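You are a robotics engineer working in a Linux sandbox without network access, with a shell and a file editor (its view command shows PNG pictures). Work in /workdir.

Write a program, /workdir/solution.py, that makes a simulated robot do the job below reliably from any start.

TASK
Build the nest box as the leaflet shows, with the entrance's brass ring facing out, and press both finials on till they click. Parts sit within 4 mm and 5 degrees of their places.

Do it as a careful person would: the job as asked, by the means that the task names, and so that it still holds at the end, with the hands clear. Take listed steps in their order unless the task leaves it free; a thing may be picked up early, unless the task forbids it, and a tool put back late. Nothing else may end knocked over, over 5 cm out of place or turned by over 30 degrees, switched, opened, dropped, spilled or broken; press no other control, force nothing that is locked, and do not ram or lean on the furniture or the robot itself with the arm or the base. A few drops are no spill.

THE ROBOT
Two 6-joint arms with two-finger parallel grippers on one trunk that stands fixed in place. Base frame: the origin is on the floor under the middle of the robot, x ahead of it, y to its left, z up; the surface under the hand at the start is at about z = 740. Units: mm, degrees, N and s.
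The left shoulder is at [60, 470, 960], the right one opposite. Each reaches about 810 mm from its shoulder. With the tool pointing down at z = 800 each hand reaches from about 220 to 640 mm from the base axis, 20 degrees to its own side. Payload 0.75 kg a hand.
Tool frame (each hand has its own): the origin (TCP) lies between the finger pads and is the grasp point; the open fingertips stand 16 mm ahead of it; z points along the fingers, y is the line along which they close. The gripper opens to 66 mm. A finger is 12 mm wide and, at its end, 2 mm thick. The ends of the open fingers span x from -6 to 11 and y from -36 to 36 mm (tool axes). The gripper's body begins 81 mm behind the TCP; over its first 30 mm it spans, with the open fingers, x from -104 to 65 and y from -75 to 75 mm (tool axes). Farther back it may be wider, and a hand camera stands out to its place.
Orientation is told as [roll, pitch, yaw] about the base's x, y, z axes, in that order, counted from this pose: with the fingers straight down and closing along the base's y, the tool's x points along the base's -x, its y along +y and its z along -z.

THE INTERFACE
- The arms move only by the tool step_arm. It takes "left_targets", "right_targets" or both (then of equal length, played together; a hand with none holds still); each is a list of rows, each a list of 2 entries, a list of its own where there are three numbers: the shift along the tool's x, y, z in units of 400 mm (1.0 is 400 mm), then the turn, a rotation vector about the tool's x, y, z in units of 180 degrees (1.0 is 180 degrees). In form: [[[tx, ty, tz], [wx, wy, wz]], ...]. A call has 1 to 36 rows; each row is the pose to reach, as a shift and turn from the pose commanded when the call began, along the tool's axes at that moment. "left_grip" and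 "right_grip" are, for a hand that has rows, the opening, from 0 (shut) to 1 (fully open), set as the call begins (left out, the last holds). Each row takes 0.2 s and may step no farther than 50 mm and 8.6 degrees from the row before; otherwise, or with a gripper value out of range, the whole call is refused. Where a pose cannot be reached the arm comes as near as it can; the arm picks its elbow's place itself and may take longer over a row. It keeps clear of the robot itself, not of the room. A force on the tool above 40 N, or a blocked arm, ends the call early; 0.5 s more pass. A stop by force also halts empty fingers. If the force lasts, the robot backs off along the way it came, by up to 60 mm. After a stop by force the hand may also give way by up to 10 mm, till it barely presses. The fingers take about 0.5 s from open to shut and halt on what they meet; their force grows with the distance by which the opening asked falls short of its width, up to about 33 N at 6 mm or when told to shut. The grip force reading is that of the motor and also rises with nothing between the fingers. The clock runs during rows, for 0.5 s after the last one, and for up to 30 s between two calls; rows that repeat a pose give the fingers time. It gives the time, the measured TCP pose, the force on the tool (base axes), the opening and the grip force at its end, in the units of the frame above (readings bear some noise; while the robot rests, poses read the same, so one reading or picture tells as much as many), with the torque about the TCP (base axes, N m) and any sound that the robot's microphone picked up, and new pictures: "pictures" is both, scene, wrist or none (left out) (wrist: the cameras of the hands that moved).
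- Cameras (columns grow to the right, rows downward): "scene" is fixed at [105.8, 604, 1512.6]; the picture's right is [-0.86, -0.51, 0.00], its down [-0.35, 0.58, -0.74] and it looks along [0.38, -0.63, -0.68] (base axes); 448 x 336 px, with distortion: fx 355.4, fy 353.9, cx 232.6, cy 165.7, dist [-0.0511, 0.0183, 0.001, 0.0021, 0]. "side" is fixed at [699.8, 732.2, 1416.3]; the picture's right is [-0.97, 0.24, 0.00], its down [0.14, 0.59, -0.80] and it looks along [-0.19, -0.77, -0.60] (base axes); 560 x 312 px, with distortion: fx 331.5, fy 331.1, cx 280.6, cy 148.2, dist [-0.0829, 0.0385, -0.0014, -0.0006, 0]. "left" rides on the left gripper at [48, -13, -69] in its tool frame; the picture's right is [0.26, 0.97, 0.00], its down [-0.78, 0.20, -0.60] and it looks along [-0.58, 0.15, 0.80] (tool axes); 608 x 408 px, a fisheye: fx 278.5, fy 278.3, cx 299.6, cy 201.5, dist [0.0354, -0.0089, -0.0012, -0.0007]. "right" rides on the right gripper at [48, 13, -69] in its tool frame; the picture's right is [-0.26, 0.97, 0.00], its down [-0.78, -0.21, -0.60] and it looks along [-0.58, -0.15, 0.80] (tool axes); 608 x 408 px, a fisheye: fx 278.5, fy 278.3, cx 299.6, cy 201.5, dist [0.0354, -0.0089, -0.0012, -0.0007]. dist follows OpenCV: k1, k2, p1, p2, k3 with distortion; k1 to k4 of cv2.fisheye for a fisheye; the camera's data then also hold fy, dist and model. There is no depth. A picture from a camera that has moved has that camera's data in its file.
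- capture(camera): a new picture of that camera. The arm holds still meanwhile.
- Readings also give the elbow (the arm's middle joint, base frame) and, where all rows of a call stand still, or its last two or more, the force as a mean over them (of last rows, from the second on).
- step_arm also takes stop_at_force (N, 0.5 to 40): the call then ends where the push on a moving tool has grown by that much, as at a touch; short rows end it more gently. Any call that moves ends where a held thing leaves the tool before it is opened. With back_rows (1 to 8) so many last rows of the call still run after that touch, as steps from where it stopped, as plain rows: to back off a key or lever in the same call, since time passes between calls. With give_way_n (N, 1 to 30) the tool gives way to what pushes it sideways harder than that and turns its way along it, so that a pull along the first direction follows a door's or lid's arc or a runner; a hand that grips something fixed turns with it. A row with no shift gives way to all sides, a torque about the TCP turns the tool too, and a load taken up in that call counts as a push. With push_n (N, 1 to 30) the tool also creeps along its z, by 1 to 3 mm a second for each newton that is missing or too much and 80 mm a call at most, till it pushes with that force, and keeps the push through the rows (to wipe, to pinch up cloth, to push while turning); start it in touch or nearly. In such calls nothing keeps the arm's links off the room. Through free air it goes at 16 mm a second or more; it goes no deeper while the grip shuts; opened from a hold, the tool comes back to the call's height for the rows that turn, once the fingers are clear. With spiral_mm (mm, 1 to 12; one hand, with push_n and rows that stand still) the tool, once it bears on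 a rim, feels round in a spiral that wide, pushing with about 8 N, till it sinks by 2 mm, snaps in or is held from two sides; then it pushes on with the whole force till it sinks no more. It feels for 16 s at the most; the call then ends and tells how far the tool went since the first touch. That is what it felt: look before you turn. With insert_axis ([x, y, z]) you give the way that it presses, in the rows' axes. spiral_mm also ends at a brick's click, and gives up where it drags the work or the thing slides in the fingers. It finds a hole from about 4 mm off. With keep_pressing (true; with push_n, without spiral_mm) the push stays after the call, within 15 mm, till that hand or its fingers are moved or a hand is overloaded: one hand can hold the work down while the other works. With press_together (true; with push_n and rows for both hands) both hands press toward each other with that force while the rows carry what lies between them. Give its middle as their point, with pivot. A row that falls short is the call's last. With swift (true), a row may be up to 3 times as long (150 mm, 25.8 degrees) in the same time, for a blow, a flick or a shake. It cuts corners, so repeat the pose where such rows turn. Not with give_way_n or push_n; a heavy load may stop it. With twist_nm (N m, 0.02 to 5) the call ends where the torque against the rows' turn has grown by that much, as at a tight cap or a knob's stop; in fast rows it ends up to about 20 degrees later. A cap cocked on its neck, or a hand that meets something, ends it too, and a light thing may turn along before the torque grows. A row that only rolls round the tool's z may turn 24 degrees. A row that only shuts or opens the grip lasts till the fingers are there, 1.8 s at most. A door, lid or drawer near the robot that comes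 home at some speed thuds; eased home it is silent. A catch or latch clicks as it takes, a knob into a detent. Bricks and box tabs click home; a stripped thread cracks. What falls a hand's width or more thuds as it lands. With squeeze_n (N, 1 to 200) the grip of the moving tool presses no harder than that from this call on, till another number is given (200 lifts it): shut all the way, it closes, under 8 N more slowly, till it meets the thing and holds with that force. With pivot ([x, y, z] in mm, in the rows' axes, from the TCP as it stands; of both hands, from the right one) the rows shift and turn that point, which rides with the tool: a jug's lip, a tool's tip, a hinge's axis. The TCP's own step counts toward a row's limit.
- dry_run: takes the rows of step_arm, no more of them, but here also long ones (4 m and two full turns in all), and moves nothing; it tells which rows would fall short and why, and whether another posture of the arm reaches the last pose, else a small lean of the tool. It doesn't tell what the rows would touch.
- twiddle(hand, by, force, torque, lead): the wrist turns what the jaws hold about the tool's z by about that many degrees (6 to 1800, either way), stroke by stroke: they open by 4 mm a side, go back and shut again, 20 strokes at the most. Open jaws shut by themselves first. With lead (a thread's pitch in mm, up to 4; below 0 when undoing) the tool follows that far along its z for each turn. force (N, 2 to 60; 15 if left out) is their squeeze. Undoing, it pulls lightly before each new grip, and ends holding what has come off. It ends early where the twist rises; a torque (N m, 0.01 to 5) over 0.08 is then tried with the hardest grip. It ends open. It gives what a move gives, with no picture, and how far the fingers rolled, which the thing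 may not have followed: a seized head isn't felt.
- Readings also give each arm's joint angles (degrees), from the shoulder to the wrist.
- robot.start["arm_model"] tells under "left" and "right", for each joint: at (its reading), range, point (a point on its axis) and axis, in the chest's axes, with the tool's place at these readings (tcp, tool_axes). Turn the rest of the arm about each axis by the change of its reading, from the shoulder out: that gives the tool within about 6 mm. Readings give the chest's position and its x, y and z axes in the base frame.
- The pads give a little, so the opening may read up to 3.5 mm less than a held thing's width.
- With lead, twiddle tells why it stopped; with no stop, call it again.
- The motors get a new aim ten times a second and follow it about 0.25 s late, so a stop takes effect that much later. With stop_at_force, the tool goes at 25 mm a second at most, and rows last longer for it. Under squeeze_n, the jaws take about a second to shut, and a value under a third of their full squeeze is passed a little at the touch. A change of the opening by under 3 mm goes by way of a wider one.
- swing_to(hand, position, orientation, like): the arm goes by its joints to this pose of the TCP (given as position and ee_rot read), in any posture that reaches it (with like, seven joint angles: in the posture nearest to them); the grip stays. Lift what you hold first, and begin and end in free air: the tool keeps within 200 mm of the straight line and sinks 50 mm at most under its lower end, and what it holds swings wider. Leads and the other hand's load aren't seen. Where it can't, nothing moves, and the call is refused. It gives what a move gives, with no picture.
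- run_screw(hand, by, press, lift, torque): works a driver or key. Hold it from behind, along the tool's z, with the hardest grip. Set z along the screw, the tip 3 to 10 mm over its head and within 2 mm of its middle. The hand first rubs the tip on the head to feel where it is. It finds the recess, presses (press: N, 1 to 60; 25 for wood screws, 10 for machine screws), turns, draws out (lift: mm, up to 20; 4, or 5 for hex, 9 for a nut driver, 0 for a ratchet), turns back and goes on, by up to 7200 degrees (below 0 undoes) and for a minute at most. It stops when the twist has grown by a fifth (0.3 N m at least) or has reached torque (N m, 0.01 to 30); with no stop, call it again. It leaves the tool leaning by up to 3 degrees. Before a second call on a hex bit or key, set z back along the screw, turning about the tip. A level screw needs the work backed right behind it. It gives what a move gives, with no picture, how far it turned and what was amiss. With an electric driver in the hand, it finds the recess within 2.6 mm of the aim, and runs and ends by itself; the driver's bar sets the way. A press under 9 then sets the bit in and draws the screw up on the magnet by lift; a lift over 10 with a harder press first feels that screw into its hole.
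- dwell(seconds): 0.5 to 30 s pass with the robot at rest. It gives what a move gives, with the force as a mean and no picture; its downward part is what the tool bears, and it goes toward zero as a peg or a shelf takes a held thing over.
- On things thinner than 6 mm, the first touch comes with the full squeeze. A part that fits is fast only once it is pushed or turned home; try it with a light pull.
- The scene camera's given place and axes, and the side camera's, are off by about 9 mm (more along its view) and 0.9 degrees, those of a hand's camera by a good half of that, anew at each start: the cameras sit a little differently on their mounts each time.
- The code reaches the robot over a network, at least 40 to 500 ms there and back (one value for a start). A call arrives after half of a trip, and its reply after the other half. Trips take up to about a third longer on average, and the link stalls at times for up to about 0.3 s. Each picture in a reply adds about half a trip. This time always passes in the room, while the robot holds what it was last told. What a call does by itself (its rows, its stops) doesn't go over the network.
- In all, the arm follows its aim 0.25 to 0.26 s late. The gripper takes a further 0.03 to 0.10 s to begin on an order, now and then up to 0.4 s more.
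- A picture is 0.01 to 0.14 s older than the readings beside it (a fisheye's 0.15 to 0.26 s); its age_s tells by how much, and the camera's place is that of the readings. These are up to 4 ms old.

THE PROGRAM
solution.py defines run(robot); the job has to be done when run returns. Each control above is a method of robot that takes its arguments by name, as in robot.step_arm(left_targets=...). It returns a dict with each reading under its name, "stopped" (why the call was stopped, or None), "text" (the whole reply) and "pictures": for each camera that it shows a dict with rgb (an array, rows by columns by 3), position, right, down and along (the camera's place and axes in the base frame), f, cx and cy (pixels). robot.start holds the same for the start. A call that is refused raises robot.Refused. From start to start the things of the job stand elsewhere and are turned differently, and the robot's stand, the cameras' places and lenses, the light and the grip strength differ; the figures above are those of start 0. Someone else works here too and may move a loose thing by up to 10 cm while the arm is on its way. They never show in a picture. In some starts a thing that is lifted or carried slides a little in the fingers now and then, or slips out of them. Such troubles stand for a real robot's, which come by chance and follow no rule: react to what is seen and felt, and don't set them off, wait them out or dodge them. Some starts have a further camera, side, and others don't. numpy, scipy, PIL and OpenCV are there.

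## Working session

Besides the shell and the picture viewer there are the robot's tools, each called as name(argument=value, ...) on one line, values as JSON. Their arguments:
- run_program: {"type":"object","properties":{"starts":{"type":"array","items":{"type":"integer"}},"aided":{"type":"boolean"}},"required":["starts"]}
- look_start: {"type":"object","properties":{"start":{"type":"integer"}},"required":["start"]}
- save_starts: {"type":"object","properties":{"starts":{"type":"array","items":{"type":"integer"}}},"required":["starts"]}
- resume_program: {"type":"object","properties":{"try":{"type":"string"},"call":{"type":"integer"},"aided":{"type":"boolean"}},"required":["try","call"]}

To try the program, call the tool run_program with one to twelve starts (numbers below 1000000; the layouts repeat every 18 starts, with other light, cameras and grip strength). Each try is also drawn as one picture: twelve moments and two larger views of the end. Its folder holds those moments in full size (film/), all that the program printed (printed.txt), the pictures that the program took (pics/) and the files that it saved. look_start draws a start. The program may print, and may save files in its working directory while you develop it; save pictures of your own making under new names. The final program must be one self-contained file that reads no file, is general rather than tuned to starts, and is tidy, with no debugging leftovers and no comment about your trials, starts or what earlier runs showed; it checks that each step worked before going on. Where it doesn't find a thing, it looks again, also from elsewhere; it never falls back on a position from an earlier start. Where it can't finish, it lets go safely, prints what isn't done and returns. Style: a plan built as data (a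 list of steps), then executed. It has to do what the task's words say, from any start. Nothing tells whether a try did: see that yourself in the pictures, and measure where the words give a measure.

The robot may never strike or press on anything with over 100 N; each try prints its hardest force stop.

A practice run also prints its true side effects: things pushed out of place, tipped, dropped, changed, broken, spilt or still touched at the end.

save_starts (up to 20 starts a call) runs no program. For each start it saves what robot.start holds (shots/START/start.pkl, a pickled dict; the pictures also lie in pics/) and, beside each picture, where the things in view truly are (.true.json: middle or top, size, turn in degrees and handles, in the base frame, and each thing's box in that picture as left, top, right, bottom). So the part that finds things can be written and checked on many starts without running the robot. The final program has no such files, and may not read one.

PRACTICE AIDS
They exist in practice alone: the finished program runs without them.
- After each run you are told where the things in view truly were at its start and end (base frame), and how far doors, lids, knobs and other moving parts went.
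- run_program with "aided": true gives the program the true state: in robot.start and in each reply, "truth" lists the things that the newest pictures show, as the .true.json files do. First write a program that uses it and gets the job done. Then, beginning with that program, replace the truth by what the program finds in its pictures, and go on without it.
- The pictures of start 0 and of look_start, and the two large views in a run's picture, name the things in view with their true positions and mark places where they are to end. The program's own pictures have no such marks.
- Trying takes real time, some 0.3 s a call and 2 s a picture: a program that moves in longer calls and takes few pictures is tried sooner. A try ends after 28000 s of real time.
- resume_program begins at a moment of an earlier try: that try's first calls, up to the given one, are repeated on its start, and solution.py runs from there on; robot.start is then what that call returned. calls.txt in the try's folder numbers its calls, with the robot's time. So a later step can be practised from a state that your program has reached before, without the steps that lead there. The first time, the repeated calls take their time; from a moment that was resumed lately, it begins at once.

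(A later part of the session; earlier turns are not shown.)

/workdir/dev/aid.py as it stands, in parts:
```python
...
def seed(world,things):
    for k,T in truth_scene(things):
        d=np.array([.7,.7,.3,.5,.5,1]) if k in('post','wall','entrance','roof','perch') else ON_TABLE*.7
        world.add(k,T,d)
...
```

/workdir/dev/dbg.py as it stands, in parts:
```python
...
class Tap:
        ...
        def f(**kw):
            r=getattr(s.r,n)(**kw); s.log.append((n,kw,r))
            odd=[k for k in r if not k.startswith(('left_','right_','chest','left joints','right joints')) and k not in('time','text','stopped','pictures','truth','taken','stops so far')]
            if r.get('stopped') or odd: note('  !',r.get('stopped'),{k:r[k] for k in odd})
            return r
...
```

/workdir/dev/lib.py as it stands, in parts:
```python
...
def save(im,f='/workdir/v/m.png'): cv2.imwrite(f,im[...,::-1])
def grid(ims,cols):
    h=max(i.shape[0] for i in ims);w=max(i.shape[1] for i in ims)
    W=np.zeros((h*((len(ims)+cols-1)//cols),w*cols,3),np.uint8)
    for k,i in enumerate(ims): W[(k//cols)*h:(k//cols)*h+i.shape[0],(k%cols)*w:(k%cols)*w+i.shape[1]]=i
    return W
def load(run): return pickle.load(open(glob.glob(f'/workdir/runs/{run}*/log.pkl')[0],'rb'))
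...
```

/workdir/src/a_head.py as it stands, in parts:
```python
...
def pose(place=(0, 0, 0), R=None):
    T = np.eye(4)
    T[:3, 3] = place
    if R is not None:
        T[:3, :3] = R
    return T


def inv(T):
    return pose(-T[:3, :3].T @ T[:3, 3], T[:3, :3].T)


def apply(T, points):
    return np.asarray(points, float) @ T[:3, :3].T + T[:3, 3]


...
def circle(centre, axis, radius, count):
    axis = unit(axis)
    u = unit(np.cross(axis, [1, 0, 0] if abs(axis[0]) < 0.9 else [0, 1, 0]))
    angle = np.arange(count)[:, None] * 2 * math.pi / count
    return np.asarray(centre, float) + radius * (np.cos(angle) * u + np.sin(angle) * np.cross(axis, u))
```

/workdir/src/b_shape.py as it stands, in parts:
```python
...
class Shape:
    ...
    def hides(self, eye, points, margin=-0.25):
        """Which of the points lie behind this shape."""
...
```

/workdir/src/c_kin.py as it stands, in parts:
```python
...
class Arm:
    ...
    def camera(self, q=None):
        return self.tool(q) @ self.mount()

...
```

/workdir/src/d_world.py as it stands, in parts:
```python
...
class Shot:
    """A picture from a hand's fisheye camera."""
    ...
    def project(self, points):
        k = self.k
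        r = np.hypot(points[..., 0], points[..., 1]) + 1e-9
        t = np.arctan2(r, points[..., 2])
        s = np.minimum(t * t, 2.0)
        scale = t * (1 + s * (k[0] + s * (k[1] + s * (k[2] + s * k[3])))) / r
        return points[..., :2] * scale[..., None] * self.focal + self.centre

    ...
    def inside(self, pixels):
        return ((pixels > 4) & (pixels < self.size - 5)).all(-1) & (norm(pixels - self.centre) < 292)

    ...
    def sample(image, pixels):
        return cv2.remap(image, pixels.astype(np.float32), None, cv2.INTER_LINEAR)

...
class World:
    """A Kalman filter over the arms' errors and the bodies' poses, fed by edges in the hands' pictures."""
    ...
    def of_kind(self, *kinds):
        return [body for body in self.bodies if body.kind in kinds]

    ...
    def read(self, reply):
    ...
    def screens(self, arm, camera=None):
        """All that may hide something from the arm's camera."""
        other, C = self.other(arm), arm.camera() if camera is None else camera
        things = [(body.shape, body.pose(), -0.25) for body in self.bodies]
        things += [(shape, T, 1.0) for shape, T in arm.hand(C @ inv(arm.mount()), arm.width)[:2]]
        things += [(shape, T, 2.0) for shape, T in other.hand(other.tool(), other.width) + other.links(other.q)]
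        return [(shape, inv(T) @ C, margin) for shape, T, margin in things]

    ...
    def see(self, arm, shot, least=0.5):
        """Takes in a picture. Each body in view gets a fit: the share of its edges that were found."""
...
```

run_program(starts=[18,19,20,21,22,23,25,26,28,30,31,34], aided=true)

```text
start 18: the program ran to its end; ended at 53 s after 21 calls; force stops 0; side effects: none; picture: runs/016_start18/film.png
truly, at the start (base frame, mm): mortised floor board middle [560.0, 15.0, 749.0], turned -86.0 degrees; grooved post middle [427.0, 165.0, 828.0], turned -90.0 degrees; grooved post middle [493.0, 165.0, 828.0], turned 90.0 degrees; grooved post middle [558.0, 165.0, 828.0], turned 0.0 degrees; grooved post middle [622.0, 165.0, 828.0], turned -90.0 degrees; entrance wall middle [510.0, 255.0, 817.0], turned 0.0 degrees; plain wall middle [510.0, 305.0, 817.0], turned 0.0 degrees; plain wall middle [510.0, 355.0, 817.0], turned 0.0 degrees; plain wall middle [510.0, 405.0, 817.0], turned 0.0 degrees; walnut perch middle [410.0, -64.0, 746.0], turned -82.0 degrees; pine gable middle [545.0, -169.0, 791.0], turned -86.0 degrees; pine gable middle [624.0, -224.0, 791.0], turned -83.0 degrees; teal roof board middle [540.0, -335.0, 803.0], turned -3.0 degrees; teal roof board middle [540.0, -385.0, 803.0], turned -3.0 degrees; white ridge bar middle [405.0, -160.0, 751.0], turned -171.0 degrees; red finial middle [677.0, -300.0, 756.0], turned -51.0 degrees
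truly, at the end (base frame, mm): mortised floor board middle [560.0, 15.0, 749.0], turned -86.0 degrees; grooved post middle [427.0, 165.0, 828.0], turned -90.0 degrees; grooved post middle [493.0, 165.0, 828.0], turned 90.0 degrees; grooved post middle [558.0, 165.0, 828.0], turned 0.0 degrees; grooved post middle [622.0, 165.0, 828.0], turned -90.0 degrees; entrance wall middle [510.0, 255.0, 817.0], turned 0.0 degrees; plain wall middle [510.0, 305.0, 817.0], turned 0.0 degrees; plain wall middle [510.0, 355.0, 817.0], turned 0.0 degrees; plain wall middle [510.0, 405.0, 817.0], turned 0.0 degrees; walnut perch middle [410.0, -64.0, 746.0], turned -82.0 degrees; pine gable middle [545.0, -169.0, 791.0], turned -86.0 degrees; pine gable middle [624.0, -224.0, 791.0], turned -83.0 degrees; teal roof board middle [540.0, -335.0, 803.0], turned -3.0 degrees; teal roof board middle [540.0, -385.0, 803.0], turned -3.0 degrees; white ridge bar middle [405.0, -160.0, 751.0], turned -171.0 degrees; red finial middle [677.0, -300.0, 756.0], turned -51.0 degrees
real 79 cpu 2

start 19: the program ran to its end; ended at 58 s after 21 calls; force stops 0; side effects: none; picture: runs/016_start19/film.png
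truly, at the start (base frame, mm): mortised floor board middle [530.0, 131.0, 749.0], turned -89.0 degrees; grooved post middle [327.0, 265.0, 828.0], turned -90.0 degrees; grooved post middle [393.0, 265.0, 828.0], turned 90.0 degrees; grooved post middle [458.0, 265.0, 828.0], turned 0.0 degrees; grooved post middle [522.0, 265.0, 828.0], turned -90.0 degrees; entrance wall middle [410.0, 355.0, 817.0], turned 0.0 degrees; plain wall middle [410.0, 405.0, 817.0], turned 0.0 degrees; plain wall middle [410.0, 455.0, 817.0], turned 0.0 degrees; plain wall middle [410.0, 505.0, 817.0], turned 0.0 degrees; walnut perch middle [296.0, -31.0, 746.0], turned -122.0 degrees; pine gable middle [471.0, -113.0, 791.0], turned -89.0 degrees; pine gable middle [564.0, -104.0, 791.0], turned -66.0 degrees; teal roof board middle [440.0, -235.0, 803.0], turned -3.0 degrees; teal roof board middle [440.0, -285.0, 803.0], turned -3.0 degrees; white ridge bar middle [361.0, 106.0, 751.0], turned 98.0 degrees; red finial middle [290.0, 27.0, 756.0], turned 86.0 degrees
truly, at the end (base frame, mm): mortised floor board middle [530.0, 131.0, 749.0], turned -89.0 degrees; grooved post middle [327.0, 265.0, 828.0], turned -90.0 degrees; grooved post middle [393.0, 265.0, 828.0], turned 90.0 degrees; grooved post middle [458.0, 265.0, 828.0], turned 0.0 degrees; grooved post middle [522.0, 265.0, 828.0], turned -90.0 degrees; entrance wall middle [410.0, 355.0, 817.0], turned 0.0 degrees; plain wall middle [410.0, 405.0, 817.0], turned 0.0 degrees; plain wall middle [410.0, 455.0, 817.0], turned 0.0 degrees; plain wall middle [410.0, 505.0, 817.0], turned 0.0 degrees; walnut perch middle [296.0, -31.0, 746.0], turned -122.0 degrees; pine gable middle [471.0, -113.0, 791.0], turned -89.0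 degrees; pine gable middle [564.0, -104.0, 791.0], turned -66.0 degrees; teal roof board middle [440.0, -235.0, 803.0], turned -3.0 degrees; teal roof board middle [440.0, -285.0, 803.0], turned -3.0 degrees; white ridge bar middle [361.0, 106.0, 751.0], turned 98.0 degrees; red finial middle [290.0, 27.0, 756.0], turned 86.0 degrees
real 74 cpu 1

start 20: the program ran to its end; ended at 60 s after 22 calls; force stops 0; side effects: none; picture: runs/016_start20/film.png
truly, at the start (base frame, mm): mortised floor board middle [558.0, 54.0, 749.0], turned -104.0 degrees; grooved post middle [377.0, 215.0, 828.0], turned -90.0 degrees; grooved post middle [443.0, 215.0, 828.0], turned 90.0 degrees; grooved post middle [508.0, 215.0, 828.0], turned 0.0 degrees; grooved post middle [572.0, 215.0, 828.0], turned -90.0 degrees; entrance wall middle [460.0, 305.0, 817.0], turned 0.0 degrees; plain wall middle [460.0, 355.0, 817.0], turned 0.0 degrees; plain wall middle [460.0, 405.0, 817.0], turned 0.0 degrees; plain wall middle [460.0, 455.0, 817.0], turned 0.0 degrees; walnut perch middle [407.0, -40.0, 746.0], turned -83.0 degrees; pine gable middle [486.0, -157.0, 791.0], turned -83.0 degrees; pine gable middle [541.0, -165.0, 791.0], turned -91.0 degrees; teal roof board middle [490.0, -285.0, 803.0], turned -3.0 degrees; teal roof board middle [490.0, -335.0, 803.0], turned -3.0 degrees; white ridge bar middle [321.0, -171.0, 751.0], turned -99.0 degrees; red finial middle [642.0, -120.0, 756.0], turned 50.0 degrees
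truly, at the end (base frame, mm): mortised floor board middle [558.0, 54.0, 749.0], turned -104.0 degrees; grooved post middle [377.0, 215.0, 828.0], turned -90.0 degrees; grooved post middle [443.0, 215.0, 828.0], turned 90.0 degrees; grooved post middle [508.0, 215.0, 828.0], turned 0.0 degrees; grooved post middle [572.0, 215.0, 828.0], turned -90.0 degrees; entrance wall middle [460.0, 305.0, 817.0], turned 0.0 degrees; plain wall middle [460.0, 355.0, 817.0], turned 0.0 degrees; plain wall middle [460.0, 405.0, 817.0], turned 0.0 degrees; plain wall middle [460.0, 455.0, 817.0], turned 0.0 degrees; walnut perch middle [407.0, -40.0, 746.0], turned -83.0 degrees; pine gable middle [486.0, -157.0, 791.0], turned -83.0 degrees; pine gable middle [541.0, -165.0, 791.0], turned -91.0 degrees; teal roof board middle [490.0, -285.0, 803.0], turned -3.0 degrees; teal roof board middle [490.0, -335.0, 803.0], turned -3.0 degrees; white ridge bar middle [321.0, -171.0, 751.0], turned -99.0 degrees; red finial middle [642.0, -120.0, 756.0], turned 50.0 degrees
real 81 cpu 2

start 21: the program ran to its end; ended at 57 s after 22 calls; force stops 0; side effects: none; picture: runs/016_start21/film.png
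truly, at the start (base frame, mm): mortised floor board middle [564.0, 161.0, 749.0], turned -7.0 degrees; grooved post middle [377.0, 315.0, 828.0], turned -90.0 degrees; grooved post middle [442.0, 315.0, 828.0], turned 90.0 degrees; grooved post middle [507.0, 315.0, 828.0], turned 0.0 degrees; grooved post middle [572.0, 315.0, 828.0], turned -90.0 degrees; entrance wall middle [460.0, 405.0, 817.0], turned 0.0 degrees; plain wall middle [460.0, 455.0, 817.0], turned 0.0 degrees; plain wall middle [460.0, 505.0, 817.0], turned 0.0 degrees; plain wall middle [460.0, 555.0, 817.0], turned 0.0 degrees; walnut perch middle [338.0, 176.0, 746.0], turned -114.0 degrees; pine gable middle [447.0, -18.0, 791.0], turned -94.0 degrees; pine gable middle [587.0, -73.0, 791.0], turned -115.0 degrees; teal roof board middle [490.0, -185.0, 803.0], turned -3.0 degrees; teal roof board middle [490.0, -235.0, 803.0], turned -3.0 degrees; white ridge bar middle [360.0, -59.0, 751.0], turned -89.0 degrees; red finial middle [399.0, 127.0, 756.0], turned 102.0 degrees
truly, at the end (base frame, mm): mortised floor board middle [564.0, 161.0, 749.0], turned -7.0 degrees; grooved post middle [377.0, 315.0, 828.0], turned -90.0 degrees; grooved post middle [442.0, 315.0, 828.0], turned 90.0 degrees; grooved post middle [507.0, 315.0, 828.0], turned 0.0 degrees; grooved post middle [572.0, 315.0, 828.0], turned -90.0 degrees; entrance wall middle [460.0, 405.0, 817.0], turned 0.0 degrees; plain wall middle [460.0, 455.0, 817.0], turned 0.0 degrees; plain wall middle [460.0, 505.0, 817.0], turned 0.0 degrees; plain wall middle [460.0, 555.0, 817.0], turned 0.0 degrees; walnut perch middle [338.0, 176.0, 746.0], turned -114.0 degrees; pine gable middle [447.0, -18.0, 791.0], turned -94.0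 degrees; pine gable middle [587.0, -73.0, 791.0], turned -115.0 degrees; teal roof board middle [490.0, -185.0, 803.0], turned -3.0 degrees; teal roof board middle [490.0, -235.0, 803.0], turned -3.0 degrees; white ridge bar middle [360.0, -59.0, 751.0], turned -89.0 degrees; red finial middle [399.0, 127.0, 756.0], turned 102.0 degrees
real 73 cpu 1

start 22: the program ran to its end; ended at 67 s after 22 calls; force stops 0; side effects: none; picture: runs/016_start22/film.png
truly, at the start (base frame, mm): mortised floor board middle [539.0, 56.0, 749.0], turned -173.0 degrees; grooved post middle [477.0, 215.0, 828.0], turned -90.0 degrees; grooved post middle [542.0, 215.0, 828.0], turned 90.0 degrees; grooved post middle [607.0, 215.0, 828.0], turned 0.0 degrees; grooved post middle [672.0, 215.0, 828.0], turned -90.0 degrees; entrance wall middle [560.0, 305.0, 817.0], turned 0.0 degrees; plain wall middle [560.0, 355.0, 817.0], turned 0.0 degrees; plain wall middle [560.0, 405.0, 817.0], turned 0.0 degrees; plain wall middle [560.0, 455.0, 817.0], turned 0.0 degrees; walnut perch middle [398.0, 78.0, 746.0], turned -92.0 degrees; pine gable middle [564.0, -161.0, 791.0], turned -90.0 degrees; pine gable middle [633.0, -164.0, 791.0], turned -96.0 degrees; teal roof board middle [590.0, -285.0, 803.0], turned -3.0 degrees; teal roof board middle [590.0, -335.0, 803.0], turned -3.0 degrees; white ridge bar middle [728.0, -435.0, 751.0], turned 13.0 degrees; red finial middle [462.0, -113.0, 756.0], turned -47.0 degrees
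truly, at the end (base frame, mm): mortised floor board middle [539.0, 56.0, 749.0], turned -173.0 degrees; grooved post middle [477.0, 215.0, 828.0], turned -90.0 degrees; grooved post middle [542.0, 215.0, 828.0], turned 90.0 degrees; grooved post middle [607.0, 215.0, 828.0], turned 0.0 degrees; grooved post middle [672.0, 215.0, 828.0], turned -90.0 degrees; entrance wall middle [560.0, 305.0, 817.0], turned 0.0 degrees; plain wall middle [560.0, 355.0, 817.0], turned 0.0 degrees; plain wall middle [560.0, 405.0, 817.0], turned 0.0 degrees; plain wall middle [560.0, 455.0, 817.0], turned 0.0 degrees; walnut perch middle [398.0, 78.0, 746.0], turned -92.0 degrees; pine gable middle [564.0, -161.0, 791.0], turned -90.0 degrees; pine gable middle [633.0, -164.0, 791.0], turned -96.0 degrees; teal roof board middle [590.0, -285.0, 803.0], turned -3.0 degrees; teal roof board middle [590.0, -335.0, 803.0], turned -3.0 degrees; white ridge bar middle [728.0, -435.0, 751.0], turned 13.0 degrees; red finial middle [462.0, -113.0, 756.0], turned -47.0 degrees
real 94 cpu 2

start 23: the program ran to its end; ended at 55 s after 22 calls; force stops 0; side effects: none; picture: runs/016_start23/film.png
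truly, at the start (base frame, mm): mortised floor board middle [517.0, 137.0, 749.0], turned -7.0 degrees; grooved post middle [377.0, 265.0, 828.0], turned -90.0 degrees; grooved post middle [443.0, 265.0, 828.0], turned 90.0 degrees; grooved post middle [508.0, 265.0, 828.0], turned 0.0 degrees; grooved post middle [572.0, 265.0, 828.0], turned -90.0 degrees; entrance wall middle [460.0, 355.0, 817.0], turned 0.0 degrees; plain wall middle [460.0, 405.0, 817.0], turned 0.0 degrees; plain wall middle [460.0, 455.0, 817.0], turned 0.0 degrees; plain wall middle [460.0, 505.0, 817.0], turned 0.0 degrees; walnut perch middle [342.0, 142.0, 746.0], turned -121.0 degrees; pine gable middle [483.0, -72.0, 791.0], turned -68.0 degrees; pine gable middle [590.0, -114.0, 791.0], turned -92.0 degrees; teal roof board middle [490.0, -235.0, 803.0], turned -3.0 degrees; teal roof board middle [490.0, -285.0, 803.0], turned -3.0 degrees; white ridge bar middle [401.0, -89.0, 751.0], turned -94.0 degrees; red finial middle [287.0, -64.0, 756.0], turned -150.0 degrees
truly, at the end (base frame, mm): mortised floor board middle [517.0, 137.0, 749.0], turned -7.0 degrees; grooved post middle [377.0, 265.0, 828.0], turned -90.0 degrees; grooved post middle [443.0, 265.0, 828.0], turned 90.0 degrees; grooved post middle [508.0, 265.0, 828.0], turned 0.0 degrees; grooved post middle [572.0, 265.0, 828.0], turned -90.0 degrees; entrance wall middle [460.0, 355.0, 817.0], turned 0.0 degrees; plain wall middle [460.0, 405.0, 817.0], turned 0.0 degrees; plain wall middle [460.0, 455.0, 817.0], turned 0.0 degrees; plain wall middle [460.0, 505.0, 817.0], turned 0.0 degrees; walnut perch middle [342.0, 142.0, 746.0], turned -121.0 degrees; pine gable middle [483.0, -72.0, 791.0], turned -68.0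 degrees; pine gable middle [590.0, -114.0, 791.0], turned -92.0 degrees; teal roof board middle [490.0, -235.0, 803.0], turned -3.0 degrees; teal roof board middle [490.0, -285.0, 803.0], turned -3.0 degrees; white ridge bar middle [401.0, -89.0, 751.0], turned -94.0 degrees; red finial middle [287.0, -64.0, 756.0], turned -150.0 degrees
real 85 cpu 2

start 25: the program ran to its end; ended at 64 s after 22 calls; force stops 0; side effects: none; picture: runs/016_start25/film.png
truly, at the start (base frame, mm): mortised floor board middle [534.0, 71.0, 749.0], turned -100.0 degrees; grooved post middle [377.0, 215.0, 828.0], turned -90.0 degrees; grooved post middle [443.0, 215.0, 828.0], turned 90.0 degrees; grooved post middle [508.0, 215.0, 828.0], turned 0.0 degrees; grooved post middle [572.0, 215.0, 828.0], turned -90.0 degrees; entrance wall middle [460.0, 305.0, 817.0], turned 0.0 degrees; plain wall middle [460.0, 355.0, 817.0], turned 0.0 degrees; plain wall middle [460.0, 405.0, 817.0], turned 0.0 degrees; plain wall middle [460.0, 455.0, 817.0], turned 0.0 degrees; walnut perch middle [281.0, -9.0, 746.0], turned -88.0 degrees; pine gable middle [391.0, -23.0, 791.0], turned -105.0 degrees; pine gable middle [544.0, -152.0, 791.0], turned -116.0 degrees; teal roof board middle [490.0, -285.0, 803.0], turned -3.0 degrees; teal roof board middle [490.0, -335.0, 803.0], turned -3.0 degrees; white ridge bar middle [653.0, -135.0, 751.0], turned 76.0 degrees; red finial middle [386.0, 150.0, 756.0], turned 45.0 degrees
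truly, at the end (base frame, mm): mortised floor board middle [534.0, 71.0, 749.0], turned -100.0 degrees; grooved post middle [377.0, 215.0, 828.0], turned -90.0 degrees; grooved post middle [443.0, 215.0, 828.0], turned 90.0 degrees; grooved post middle [508.0, 215.0, 828.0], turned 0.0 degrees; grooved post middle [572.0, 215.0, 828.0], turned -90.0 degrees; entrance wall middle [460.0, 305.0, 817.0], turned 0.0 degrees; plain wall middle [460.0, 355.0, 817.0], turned 0.0 degrees; plain wall middle [460.0, 405.0, 817.0], turned 0.0 degrees; plain wall middle [460.0, 455.0, 817.0], turned 0.0 degrees; walnut perch middle [281.0, -9.0, 746.0], turned -88.0 degrees; pine gable middle [391.0, -23.0, 791.0], turned -105.0 degrees; pine gable middle [544.0, -152.0, 791.0], turned -116.0 degrees; teal roof board middle [490.0, -285.0, 803.0], turned -3.0 degrees; teal roof board middle [490.0, -335.0, 803.0], turned -3.0 degrees; white ridge bar middle [653.0, -135.0, 751.0], turned 76.0 degrees; red finial middle [386.0, 150.0, 756.0], turned 45.0 degrees
real 87 cpu 2

start 26: the program ran to its end; ended at 54 s after 22 calls; force stops 0; side effects: none; picture: runs/016_start26/film.png
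truly, at the start (base frame, mm): mortised floor board middle [567.0, 66.0, 749.0], turned -13.0 degrees; grooved post middle [427.0, 215.0, 828.0], turned -90.0 degrees; grooved post middle [493.0, 215.0, 828.0], turned 90.0 degrees; grooved post middle [558.0, 215.0, 828.0], turned 0.0 degrees; grooved post middle [622.0, 215.0, 828.0], turned -90.0 degrees; entrance wall middle [510.0, 305.0, 817.0], turned 0.0 degrees; plain wall middle [510.0, 355.0, 817.0], turned 0.0 degrees; plain wall middle [510.0, 405.0, 817.0], turned 0.0 degrees; plain wall middle [510.0, 455.0, 817.0], turned 0.0 degrees; walnut perch middle [390.0, -21.0, 746.0], turned -84.0 degrees; pine gable middle [553.0, -167.0, 791.0], turned -87.0 degrees; pine gable middle [610.0, -124.0, 791.0], turned -90.0 degrees; teal roof board middle [540.0, -285.0, 803.0], turned -3.0 degrees; teal roof board middle [540.0, -335.0, 803.0], turned -3.0 degrees; white ridge bar middle [418.0, -217.0, 751.0], turned -177.0 degrees; red finial middle [438.0, 74.0, 756.0], turned 27.0 degrees
truly, at the end (base frame, mm): mortised floor board middle [567.0, 66.0, 749.0], turned -13.0 degrees; grooved post middle [427.0, 215.0, 828.0], turned -90.0 degrees; grooved post middle [493.0, 215.0, 828.0], turned 90.0 degrees; grooved post middle [558.0, 215.0, 828.0], turned 0.0 degrees; grooved post middle [622.0, 215.0, 828.0], turned -90.0 degrees; entrance wall middle [510.0, 305.0, 817.0], turned 0.0 degrees; plain wall middle [510.0, 355.0, 817.0], turned 0.0 degrees; plain wall middle [510.0, 405.0, 817.0], turned 0.0 degrees; plain wall middle [510.0, 455.0, 817.0], turned 0.0 degrees; walnut perch middle [390.0, -21.0, 746.0], turned -84.0 degrees; pine gable middle [553.0, -167.0, 791.0], turned -87.0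 degrees; pine gable middle [610.0, -124.0, 791.0], turned -90.0 degrees; teal roof board middle [540.0, -285.0, 803.0], turned -3.0 degrees; teal roof board middle [540.0, -335.0, 803.0], turned -3.0 degrees; white ridge bar middle [418.0, -217.0, 751.0], turned -177.0 degrees; red finial middle [438.0, 74.0, 756.0], turned 27.0 degrees
real 80 cpu 2

start 28: the program ran to its end; ended at 55 s after 22 calls; force stops 0; side effects: none; picture: runs/016_start28/film.png
truly, at the start (base frame, mm): mortised floor board middle [434.0, 2.0, 749.0], turned -176.0 degrees; grooved post middle [377.0, 165.0, 828.0], turned -90.0 degrees; grooved post middle [442.0, 165.0, 828.0], turned 90.0 degrees; grooved post middle [507.0, 165.0, 828.0], turned 0.0 degrees; grooved post middle [572.0, 165.0, 828.0], turned -90.0 degrees; entrance wall middle [460.0, 255.0, 817.0], turned 0.0 degrees; plain wall middle [460.0, 305.0, 817.0], turned 0.0 degrees; plain wall middle [460.0, 355.0, 817.0], turned 0.0 degrees; plain wall middle [460.0, 405.0, 817.0], turned 0.0 degrees; walnut perch middle [303.0, -64.0, 746.0], turned -81.0 degrees; pine gable middle [473.0, -214.0, 791.0], turned -115.0 degrees; pine gable middle [561.0, -131.0, 791.0], turned -92.0 degrees; teal roof board middle [490.0, -335.0, 803.0], turned -3.0 degrees; teal roof board middle [490.0, -385.0, 803.0], turned -3.0 degrees; white ridge bar middle [386.0, -203.0, 751.0], turned 92.0 degrees; red finial middle [315.0, -129.0, 756.0], turned -90.0 degrees
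truly, at the end (base frame, mm): mortised floor board middle [434.0, 2.0, 749.0], turned -176.0 degrees; grooved post middle [377.0, 165.0, 828.0], turned -90.0 degrees; grooved post middle [442.0, 165.0, 828.0], turned 90.0 degrees; grooved post middle [507.0, 165.0, 828.0], turned 0.0 degrees; grooved post middle [572.0, 165.0, 828.0], turned -90.0 degrees; entrance wall middle [460.0, 255.0, 817.0], turned 0.0 degrees; plain wall middle [460.0, 305.0, 817.0], turned 0.0 degrees; plain wall middle [460.0, 355.0, 817.0], turned 0.0 degrees; plain wall middle [460.0, 405.0, 817.0], turned 0.0 degrees; walnut perch middle [303.0, -64.0, 746.0], turned -81.0 degrees; pine gable middle [473.0, -214.0, 791.0], turned -115.0 degrees; pine gable middle [561.0, -131.0, 791.0], turned -92.0 degrees; teal roof board middle [490.0, -335.0, 803.0], turned -3.0 degrees; teal roof board middle [490.0, -385.0, 803.0], turned -3.0 degrees; white ridge bar middle [386.0, -203.0, 751.0], turned 92.0 degrees; red finial middle [315.0, -129.0, 756.0], turned -90.0 degrees
real 74 cpu 2

start 30: the program ran to its end; ended at 56 s after 21 calls; force stops 0; side effects: none; picture: runs/016_start30/film.png
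truly, at the start (base frame, mm): mortised floor board middle [464.0, 25.0, 749.0], turned -91.0 degrees; grooved post middle [377.0, 215.0, 828.0], turned -90.0 degrees; grooved post middle [442.0, 215.0, 828.0], turned 90.0 degrees; grooved post middle [507.0, 215.0, 828.0], turned 0.0 degrees; grooved post middle [572.0, 215.0, 828.0], turned -90.0 degrees; entrance wall middle [460.0, 305.0, 817.0], turned 0.0 degrees; plain wall middle [460.0, 355.0, 817.0], turned 0.0 degrees; plain wall middle [460.0, 405.0, 817.0], turned 0.0 degrees; plain wall middle [460.0, 455.0, 817.0], turned 0.0 degrees; walnut perch middle [348.0, 159.0, 746.0], turned -88.0 degrees; pine gable middle [474.0, -156.0, 791.0], turned -87.0 degrees; pine gable middle [593.0, -117.0, 791.0], turned -90.0 degrees; teal roof board middle [490.0, -285.0, 803.0], turned -3.0 degrees; teal roof board middle [490.0, -335.0, 803.0], turned -3.0 degrees; white ridge bar middle [390.0, -165.0, 751.0], turned -90.0 degrees; red finial middle [281.0, -227.0, 756.0], turned -46.0 degrees
truly, at the end (base frame, mm): mortised floor board middle [464.0, 25.0, 749.0], turned -91.0 degrees; grooved post middle [377.0, 215.0, 828.0], turned -90.0 degrees; grooved post middle [442.0, 215.0, 828.0], turned 90.0 degrees; grooved post middle [507.0, 215.0, 828.0], turned 0.0 degrees; grooved post middle [572.0, 215.0, 828.0], turned -90.0 degrees; entrance wall middle [460.0, 305.0, 817.0], turned 0.0 degrees; plain wall middle [460.0, 355.0, 817.0], turned 0.0 degrees; plain wall middle [460.0, 405.0, 817.0], turned 0.0 degrees; plain wall middle [460.0, 455.0, 817.0], turned 0.0 degrees; walnut perch middle [348.0, 159.0, 746.0], turned -88.0 degrees; pine gable middle [474.0, -156.0, 791.0], turned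 -87.0 degrees; pine gable middle [593.0, -117.0, 791.0], turned -90.0 degrees; teal roof board middle [490.0, -285.0, 803.0], turned -3.0 degrees; teal roof board middle [490.0, -335.0, 803.0], turned -3.0 degrees; white ridge bar middle [390.0, -165.0, 751.0], turned -90.0 degrees; red finial middle [281.0, -227.0, 756.0], turned -46.0 degrees
real 74 cpu 2

start 31: the program ran to its end; ended at 57 s after 22 calls; force stops 0; side effects: none; picture: runs/016_start31/film.png
truly, at the start (base frame, mm): mortised floor board middle [506.0, -10.0, 749.0], turned 170.0 degrees; grooved post middle [327.0, 165.0, 828.0], turned -90.0 degrees; grooved post middle [393.0, 165.0, 828.0], turned 90.0 degrees; grooved post middle [458.0, 165.0, 828.0], turned 0.0 degrees; grooved post middle [522.0, 165.0, 828.0], turned -90.0 degrees; entrance wall middle [410.0, 255.0, 817.0], turned 0.0 degrees; plain wall middle [410.0, 305.0, 817.0], turned 0.0 degrees; plain wall middle [410.0, 355.0, 817.0], turned 0.0 degrees; plain wall middle [410.0, 405.0, 817.0], turned 0.0 degrees; walnut perch middle [359.0, 13.0, 746.0], turned -57.0 degrees; pine gable middle [374.0, -126.0, 791.0], turned -85.0 degrees; pine gable middle [476.0, -199.0, 791.0], turned -73.0 degrees; teal roof board middle [440.0, -335.0, 803.0], turned -3.0 degrees; teal roof board middle [440.0, -385.0, 803.0], turned -3.0 degrees; white ridge bar middle [272.0, -147.0, 751.0], turned -93.0 degrees; red finial middle [349.0, 85.0, 756.0], turned -32.0 degrees
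truly, at the end (base frame, mm): mortised floor board middle [506.0, -10.0, 749.0], turned 170.0 degrees; grooved post middle [327.0, 165.0, 828.0], turned -90.0 degrees; grooved post middle [393.0, 165.0, 828.0], turned 90.0 degrees; grooved post middle [458.0, 165.0, 828.0], turned 0.0 degrees; grooved post middle [522.0, 165.0, 828.0], turned -90.0 degrees; entrance wall middle [410.0, 255.0, 817.0], turned 0.0 degrees; plain wall middle [410.0, 305.0, 817.0], turned 0.0 degrees; plain wall middle [410.0, 355.0, 817.0], turned 0.0 degrees; plain wall middle [410.0, 405.0, 817.0], turned 0.0 degrees; walnut perch middle [359.0, 13.0, 746.0], turned -57.0 degrees; pine gable middle [374.0, -126.0, 791.0], turned -85.0 degrees; pine gable middle [476.0, -199.0, 791.0], turned -73.0 degrees; teal roof board middle [440.0, -335.0, 803.0], turned -3.0 degrees; teal roof board middle [440.0, -385.0, 803.0], turned -3.0 degrees; white ridge bar middle [272.0, -147.0, 751.0], turned -93.0 degrees; red finial middle [349.0, 85.0, 756.0], turned -32.0 degrees
real 90 cpu 1

start 34: the program ran to its end; ended at 55 s after 22 calls; force stops 0; side effects: none; picture: runs/016_start34/film.png
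truly, at the start (base frame, mm): mortised floor board middle [523.0, -9.0, 749.0], turned -81.0 degrees; grooved post middle [327.0, 165.0, 828.0], turned -90.0 degrees; grooved post middle [393.0, 165.0, 828.0], turned 90.0 degrees; grooved post middle [458.0, 165.0, 828.0], turned 0.0 degrees; grooved post middle [522.0, 165.0, 828.0], turned -90.0 degrees; entrance wall middle [410.0, 255.0, 817.0], turned 0.0 degrees; plain wall middle [410.0, 305.0, 817.0], turned 0.0 degrees; plain wall middle [410.0, 355.0, 817.0], turned 0.0 degrees; plain wall middle [410.0, 405.0, 817.0], turned 0.0 degrees; walnut perch middle [281.0, -5.0, 746.0], turned -74.0 degrees; pine gable middle [431.0, -211.0, 791.0], turned -117.0 degrees; pine gable middle [521.0, -225.0, 791.0], turned -92.0 degrees; teal roof board middle [440.0, -335.0, 803.0], turned -3.0 degrees; teal roof board middle [440.0, -385.0, 803.0], turned -3.0 degrees; white ridge bar middle [305.0, -153.0, 751.0], turned -83.0 degrees; red finial middle [564.0, -265.0, 756.0], turned 85.0 degrees
truly, at the end (base frame, mm): mortised floor board middle [523.0, -9.0, 749.0], turned -81.0 degrees; grooved post middle [327.0, 165.0, 828.0], turned -90.0 degrees; grooved post middle [393.0, 165.0, 828.0], turned 90.0 degrees; grooved post middle [458.0, 165.0, 828.0], turned 0.0 degrees; grooved post middle [522.0, 165.0, 828.0], turned -90.0 degrees; entrance wall middle [410.0, 255.0, 817.0], turned 0.0 degrees; plain wall middle [410.0, 305.0, 817.0], turned 0.0 degrees; plain wall middle [410.0, 355.0, 817.0], turned 0.0 degrees; plain wall middle [410.0, 405.0, 817.0], turned 0.0 degrees; walnut perch middle [281.0, -5.0, 746.0], turned -74.0 degrees; pine gable middle [431.0, -211.0, 791.0], turned -117.0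 degrees; pine gable middle [521.0, -225.0, 791.0], turned -92.0 degrees; teal roof board middle [440.0, -335.0, 803.0], turned -3.0 degrees; teal roof board middle [440.0, -385.0, 803.0], turned -3.0 degrees; white ridge bar middle [305.0, -153.0, 751.0], turned -83.0 degrees; red finial middle [564.0, -265.0, 756.0], turned 85.0 degrees
real 88 cpu 2
```

```bash
cd /workdir/dev; python - <<'E'
from lib import *
L=load('016_start18')
ims=[L[0][2]['pictures'][n]['rgb'] for n in('left','right')]+[list(r['pictures'].values())[0]['rgb'] for n,k,r in L if n=='capture']
save(cv2.resize(grid(ims,4),None,fx=.75,fy=.75,interpolation=cv2.INTER_AREA))
for n,k,r in L:
    if n=='capture': print([ (t['name'][:9],t['centre']) for t in r['truth'] if 'finial' in t['name']] if isinstance(r['truth'],list) else r['truth'].keys())
E
```

```text
[('red finia', [677.0, -300.0, 756.0])]
[('red finia', [677.0, -300.0, 756.0])]
[('red finia', [677.0, -300.0, 756.0])]
[('red finia', [677.0, -300.0, 756.0])]
[('red finia', [677.0, -300.0, 756.0])]
[('red finia', [677.0, -300.0, 756.0])]
[('red finia', [677.0, -300.0, 756.0])]
[('red finia', [677.0, -300.0, 756.0])]
```

View /workdir/v/m.png

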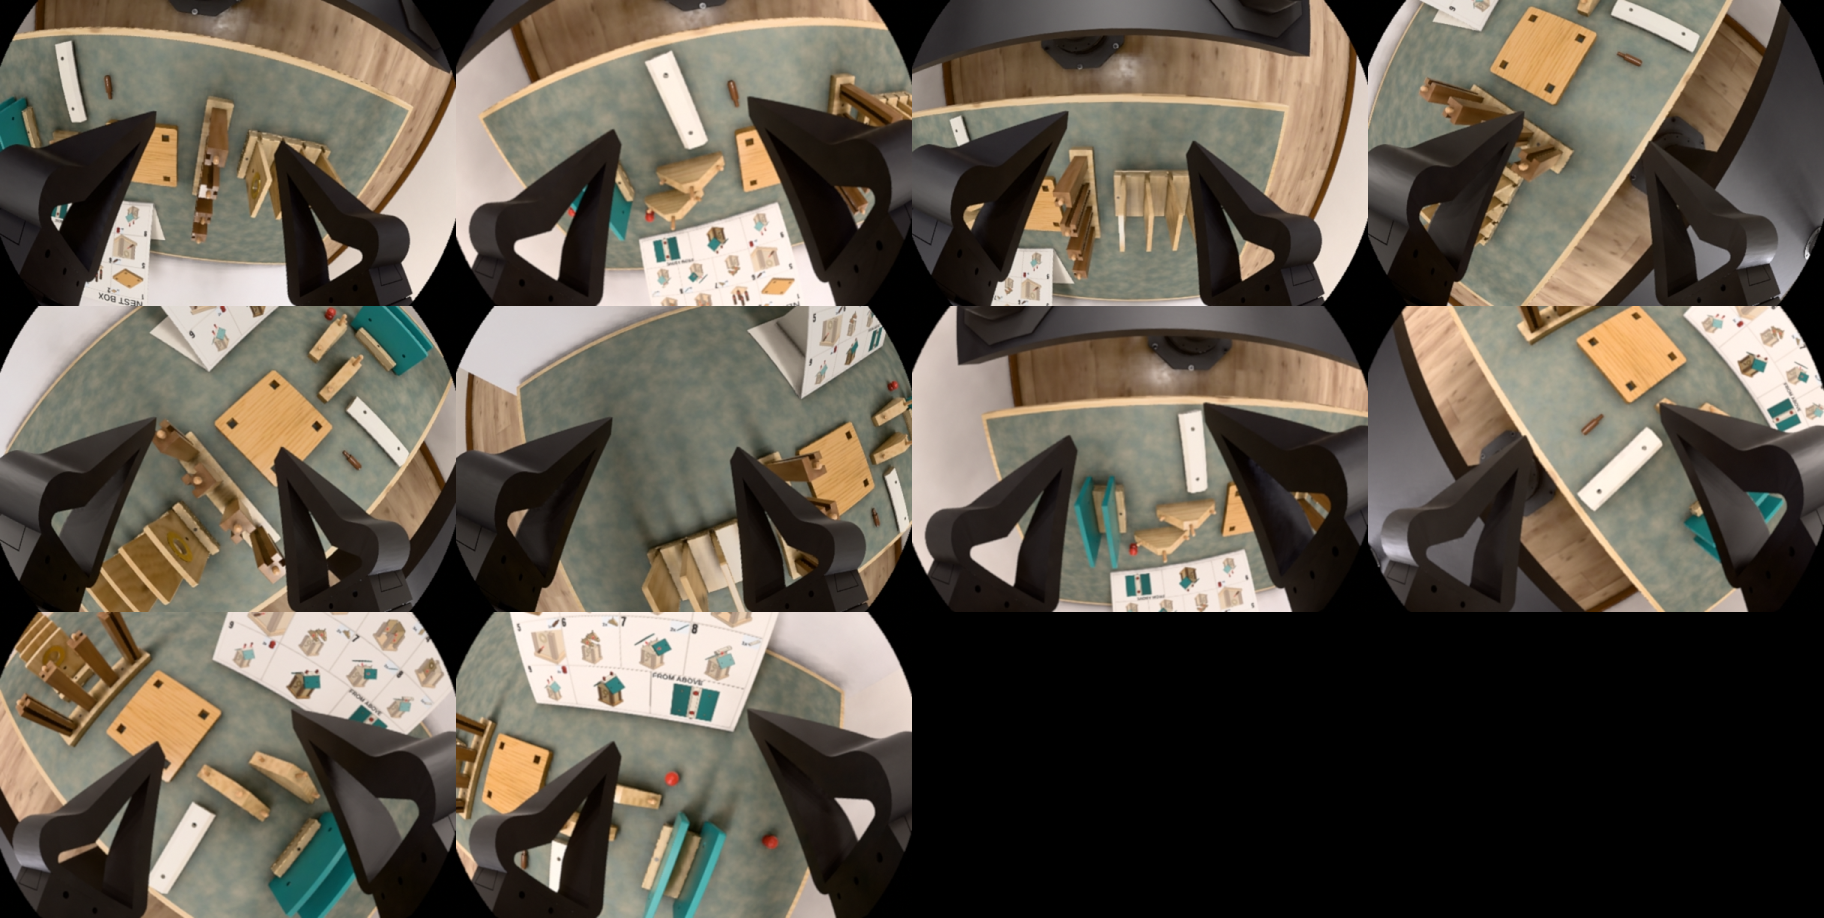

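```bash
cd /workdir/dev; cat > c1.py <<'E'
from lib import *
def views(run):
    L=pickle.load(open(run+'/log.pkl','rb')); st=L[0][2]
    yield 'left',st; yield 'right',st
    for n,k,r in L:
        if n=='capture': yield k['camera'],r
if __name__=='__main__':
  TR=pickle.load(open('truths.pkl','rb')); out=collections.defaultdict(list)
  for run in sorted(glob.glob('/workdir/runs/016*')):
    k=int(run.split('start')[-1]); w=None
    for name,r in views(run):
        if w is None: w=World(r); seed(w,TR[k%18])
        w.read(r); a=w.arms[name=='right']; s=Shot(r['pictures'][name]); w.see(a,s)
        C=a.camera(); rgb=cv2.GaussianBlur(s.rgb.astype(np.float32),(0,0),.8)
        def col(P,own=None):
            loc=apply(inv(C),P); px=s.project(loc); ok=s.inside(px)
            for b,(sh,back,m) in zip(w.bodies+[0]*9,w.screens(a)):
                if b is not own: ok&=~sh.hides(back[:3,3],apply(back,loc),3)
            return s.sample(rgb,px[None])[0][ok]
        x0=w.of_kind('post rack')[0].local[0,3]-200
        g=np.mgrid[x0:x0+380:10,-450:500:10].reshape(2,-1).T; t=col(np.c_[g,np.full(len(g),740.)]); tm=np.median(t,0)
        out['table'].append(np.c_[t,np.tile(tm,(len(t),1))]); print(k,name,tm) if name=='left' and r['time']==0 else 0
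        for b in w.bodies:
            if b.fit>.6:
                P=np.vstack([h.mean(0)+.6*(h-h.mean(0)) for h in b.shape.hulls]); c=col(apply(b.pose(),P),b)
                out[b.kind].append(np.c_[c,np.tile(tm,(len(c),1))])
  pickle.dump({k:np.vstack(v) for k,v in out.items()},open('/tmp/col.pkl','wb'))
E
python c1.py; python - <<'E'
import pickle,numpy as np,cv2
np.set_printoptions(precision=2,suppress=True,linewidth=200)
D=pickle.load(open('/tmp/col.pkl','rb'))
im=np.full((700,1400,3),128,np.uint8)
COL={'table':(0,0,0),'floor':(0,160,255),'post':(20,60,120),'wall':(120,220,220),'entrance':(0,255,255),'gable':(200,220,255),'roof':(160,160,0),'ridge':(255,255,255),'finial':(0,0,255),'perch':(255,0,255)}
for k,v in D.items():
    l=np.log((v[:,:3]+8)/(v[:,3:]+8)); f=np.c_[l[:,0]-l[:,1],l[:,2]-l[:,1],l.mean(1)]
    print(k,len(v),*[np.percentile(f[:,i],[3,25,50,75,97]) for i in range(3)])
    if k in COL:
        for a,b,c in f[::1+len(f)//1500]:
            cv2.circle(im,(int(300+a*200),int(250-b*300)),1,COL[k],-1); cv2.circle(im,(int(1000+a*200),int(300-c*200)),1,COL[k],-1)
cv2.imwrite('/workdir/v/m.png',im)
E
```

```text
18 left [115.84 119.09 105.13]Traceback (most recent call last):
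  File "/workdir/dev/c1.py", line 13, in <module>
    w.read(r); a=w.arms[name=='right']; s=Shot(r['pictures'][name]); w.see(a,s)
    ~~~~~~^^^
  File "/workdir/src/d_world.py", line 204, in read
    arm.read(reply)
    ~~~~~~~~^^^^^^^
  File "/workdir/src/c_kin.py", line 29, in read
    read = np.array(reply[self.name + '_joint angles'])[[0, 1, 3, 4, 5, 6]]
                    ~~~~~^^^^^^^^^^^^^^^^^^^^^^^^^^^^^
KeyError: 'left_joint angles'
Traceback (most recent call last):
  File "<stdin>", line 3, in <module>
FileNotFoundError: [Errno 2] No such file or directory: '/tmp/col.pkl'
```

View /workdir/v/m.png

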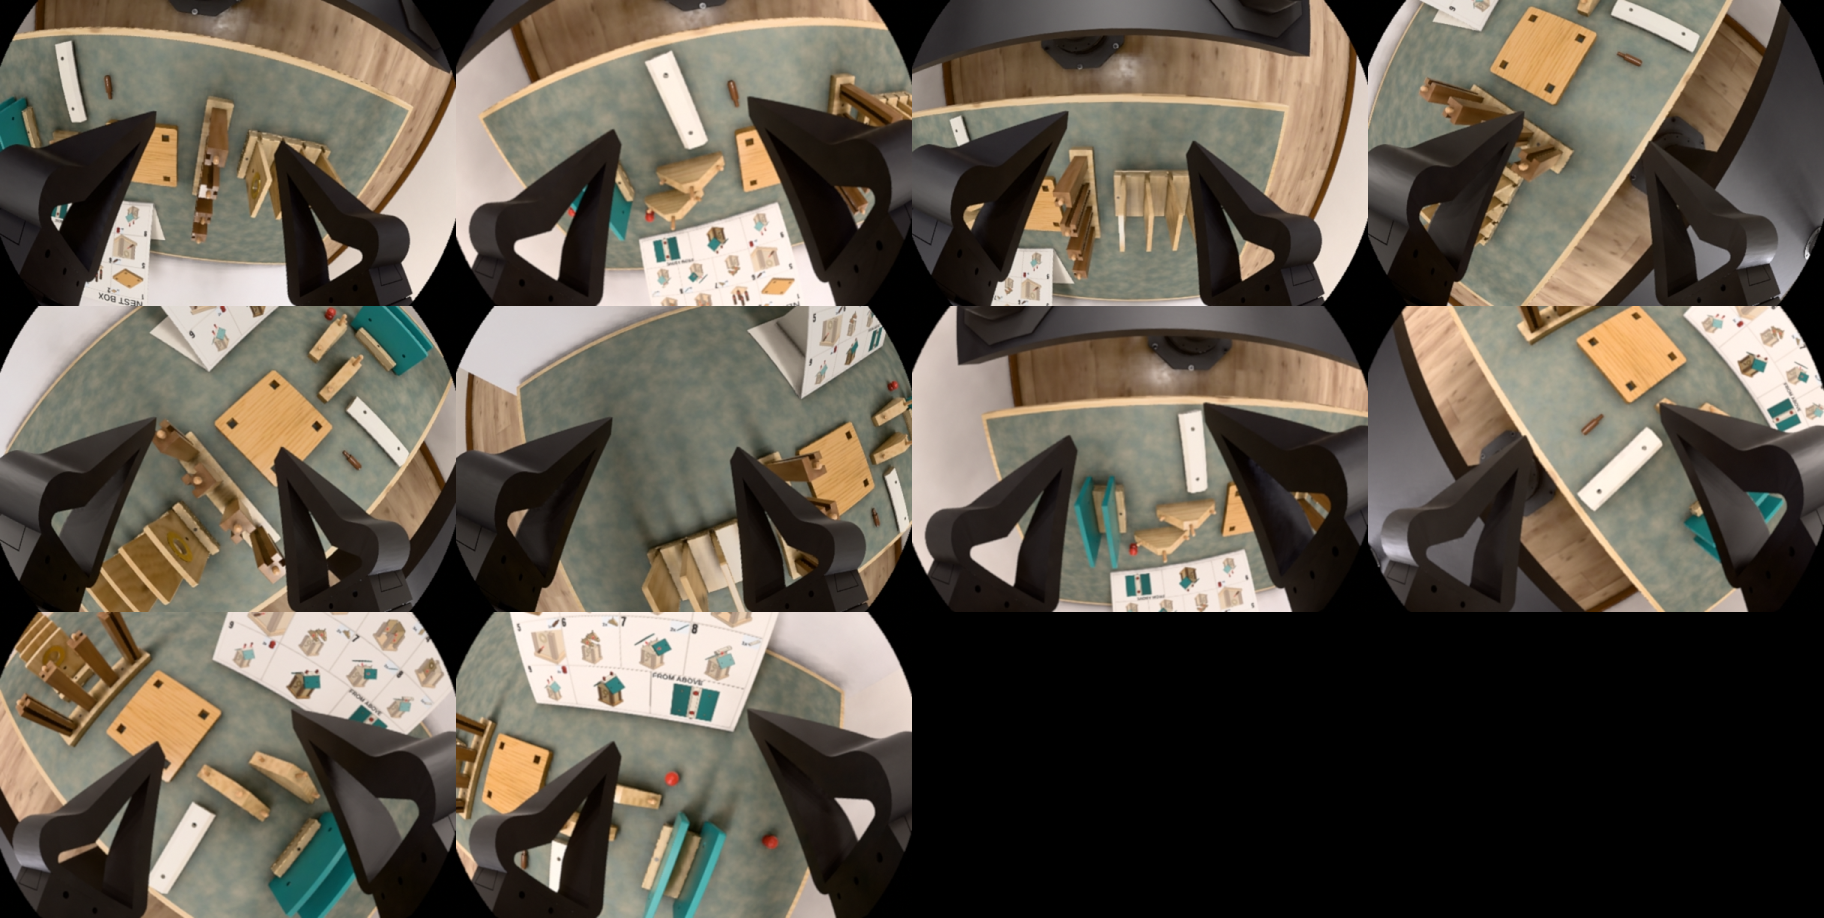

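```bash
cd /workdir/dev; python - <<'E'
s=open('c1.py').read()
s=s.replace("        if n=='capture': yield k['camera'],r","        if n=='capture': yield k['camera'],{**last,**r}\n        else: last=r")
open('c1.py','w').write(s)
E
python c1.py; cat > c2.py <<'E'
import pickle,numpy as np,cv2
np.set_printoptions(precision=2,suppress=True,linewidth=200)
D=pickle.load(open('/tmp/col.pkl','rb'))
im=np.full((600,1400,3),128,np.uint8)
COL={'table':(0,0,0),'floor':(0,160,255),'post':(20,60,120),'wall':(120,220,220),'entrance':(0,255,255),'gable':(200,220,255),'roof':(160,160,0),'ridge':(255,255,255),'finial':(0,0,255),'perch':(255,0,255)}
for k,v in D.items():
    l=np.log((v[:,:3]+8)/(v[:,3:]+8)); f=np.c_[l[:,0]-l[:,1],l[:,2]-l[:,1],l.mean(1)]
    print(k,len(v),*[np.percentile(f[:,i],[3,25,50,75,97]) for i in range(3)])
    if k in COL:
        for a,b,c in f[::1+len(f)//1500]:
            cv2.circle(im,(int(300+a*200),int(150-b*300)),1,COL[k],-1); cv2.circle(im,(int(1000+a*200),int(200-c*200)),1,COL[k],-1)
cv2.imwrite('/workdir/v/m2.png',im)
E
python c2.py
```

```text
18 left [115.84 119.09 105.13]
19 left [84.31 85.   72.81]
20 left [142.38 157.87 152.52]
21 left [104.89 107.01  98.32]
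22 left [142.28 149.13 134.15]
23 left [70.28 68.8  59.33]
25 left [92.8  95.1  86.14]
26 left [87.03 92.2  80.34]
28 left [113.16 115.15 102.63]
30 left [ 98.46 102.52  96.81]
31 left [81.58 85.27 78.05]
34 left [165.83 175.35 165.53]
table 124022 [-0.04 -0.01  0.    0.02  0.05] [-0.06 -0.01 -0.    0.01  0.03] [-0.5  -0.1  -0.    0.07  0.18]
entrance 638 [0.09 0.22 0.28 0.31 0.35] [-0.74 -0.5  -0.39 -0.24 -0.01] [-0.59 -0.34 -0.22  0.08  0.57]
post 11007 [0.18 0.28 0.33 0.42 0.52] [-1.09 -0.67 -0.35 -0.23 -0.11] [-1.33 -0.79 -0.27  0.23  0.48]
floor 938 [0.27 0.29 0.3  0.32 0.39] [-0.7  -0.4  -0.37 -0.33 -0.27] [-0.58  0.17  0.23  0.29  0.4 ]
wall 779 [0.2  0.27 0.31 0.34 0.38] [-0.87 -0.62 -0.49 -0.34 -0.2 ] [-0.66 -0.44 -0.32 -0.14  0.26]
perch 3250 [0.17 0.26 0.32 0.4  0.48] [-0.51 -0.31 -0.2  -0.13 -0.07] [-0.87 -0.6  -0.45 -0.31 -0.02]
ridge 933 [0.01 0.05 0.06 0.07 0.09] [0.03 0.04 0.05 0.06 0.08] [0.4  0.56 0.64 0.71 0.84]
post rack 331 [0.16 0.19 0.22 0.25 0.31] [-0.55 -0.29 -0.21 -0.18 -0.07] [-0.58 -0.29  0.03  0.23  0.48]
wall rack 87 [0.01 0.15 0.19 0.2  0.24] [-0.3  -0.19 -0.16 -0.03  0.08] [-0.05  0.13  0.26  0.53  0.7 ]Traceback (most recent call last):
  File "/workdir/dev/c2.py", line 8, in <module>
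    print(k,len(v),*[np.percentile(f[:,i],[3,25,50,75,97]) for i in range(3)])
                     ~~~~~~~~~~~~~^^^^^^^^^^^^^^^^^^^^^^^^
    return _quantile_unchecked(
        a, q, axis, out, overwrite_input, method, keepdims, weights)
    return _ureduce(a,
                    func=_quantile_ureduce_func,
    ...<5 lines>...
                    overwrite_input=overwrite_input,
                    method=method)
    r = func(a, **kwargs)
    result = _quantile(arr,
                       quantiles=q,
    ...<2 lines>...
                       out=out,
                       weights=wgt)
    slices_having_nans = np.isnan(arr[-1, ...])
                                  ~~~^^^^^^^^^
IndexError: index -1 is out of bounds for axis 0 with size 0
```

```bash
cd /workdir/dev; sed -i 's/^for k,v in D.items():/for k,v in [i for i in D.items() if len(i[1])]:/' c2.py; python c2.py | tail -4
```

```text
wall rack 87 [0.01 0.15 0.19 0.2  0.24] [-0.3  -0.19 -0.16 -0.03  0.08] [-0.05  0.13  0.26  0.53  0.7 ]
gable 12993 [0.16 0.22 0.26 0.29 0.35] [-0.43 -0.28 -0.24 -0.19 -0.1 ] [-0.21  0.06  0.19  0.29  0.43]
finial 4587 [0.76 1.   1.12 1.22 1.35] [-0.54 -0.3  -0.19 -0.09 -0.  ] [-1.17 -0.59 -0.38 -0.2   0.06]
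roof 306 [-1.86 -1.43 -1.08 -0.63 -0.35] [0.02 0.06 0.08 0.09 0.1 ] [-1.02 -0.7  -0.52 -0.09  0.23]
```

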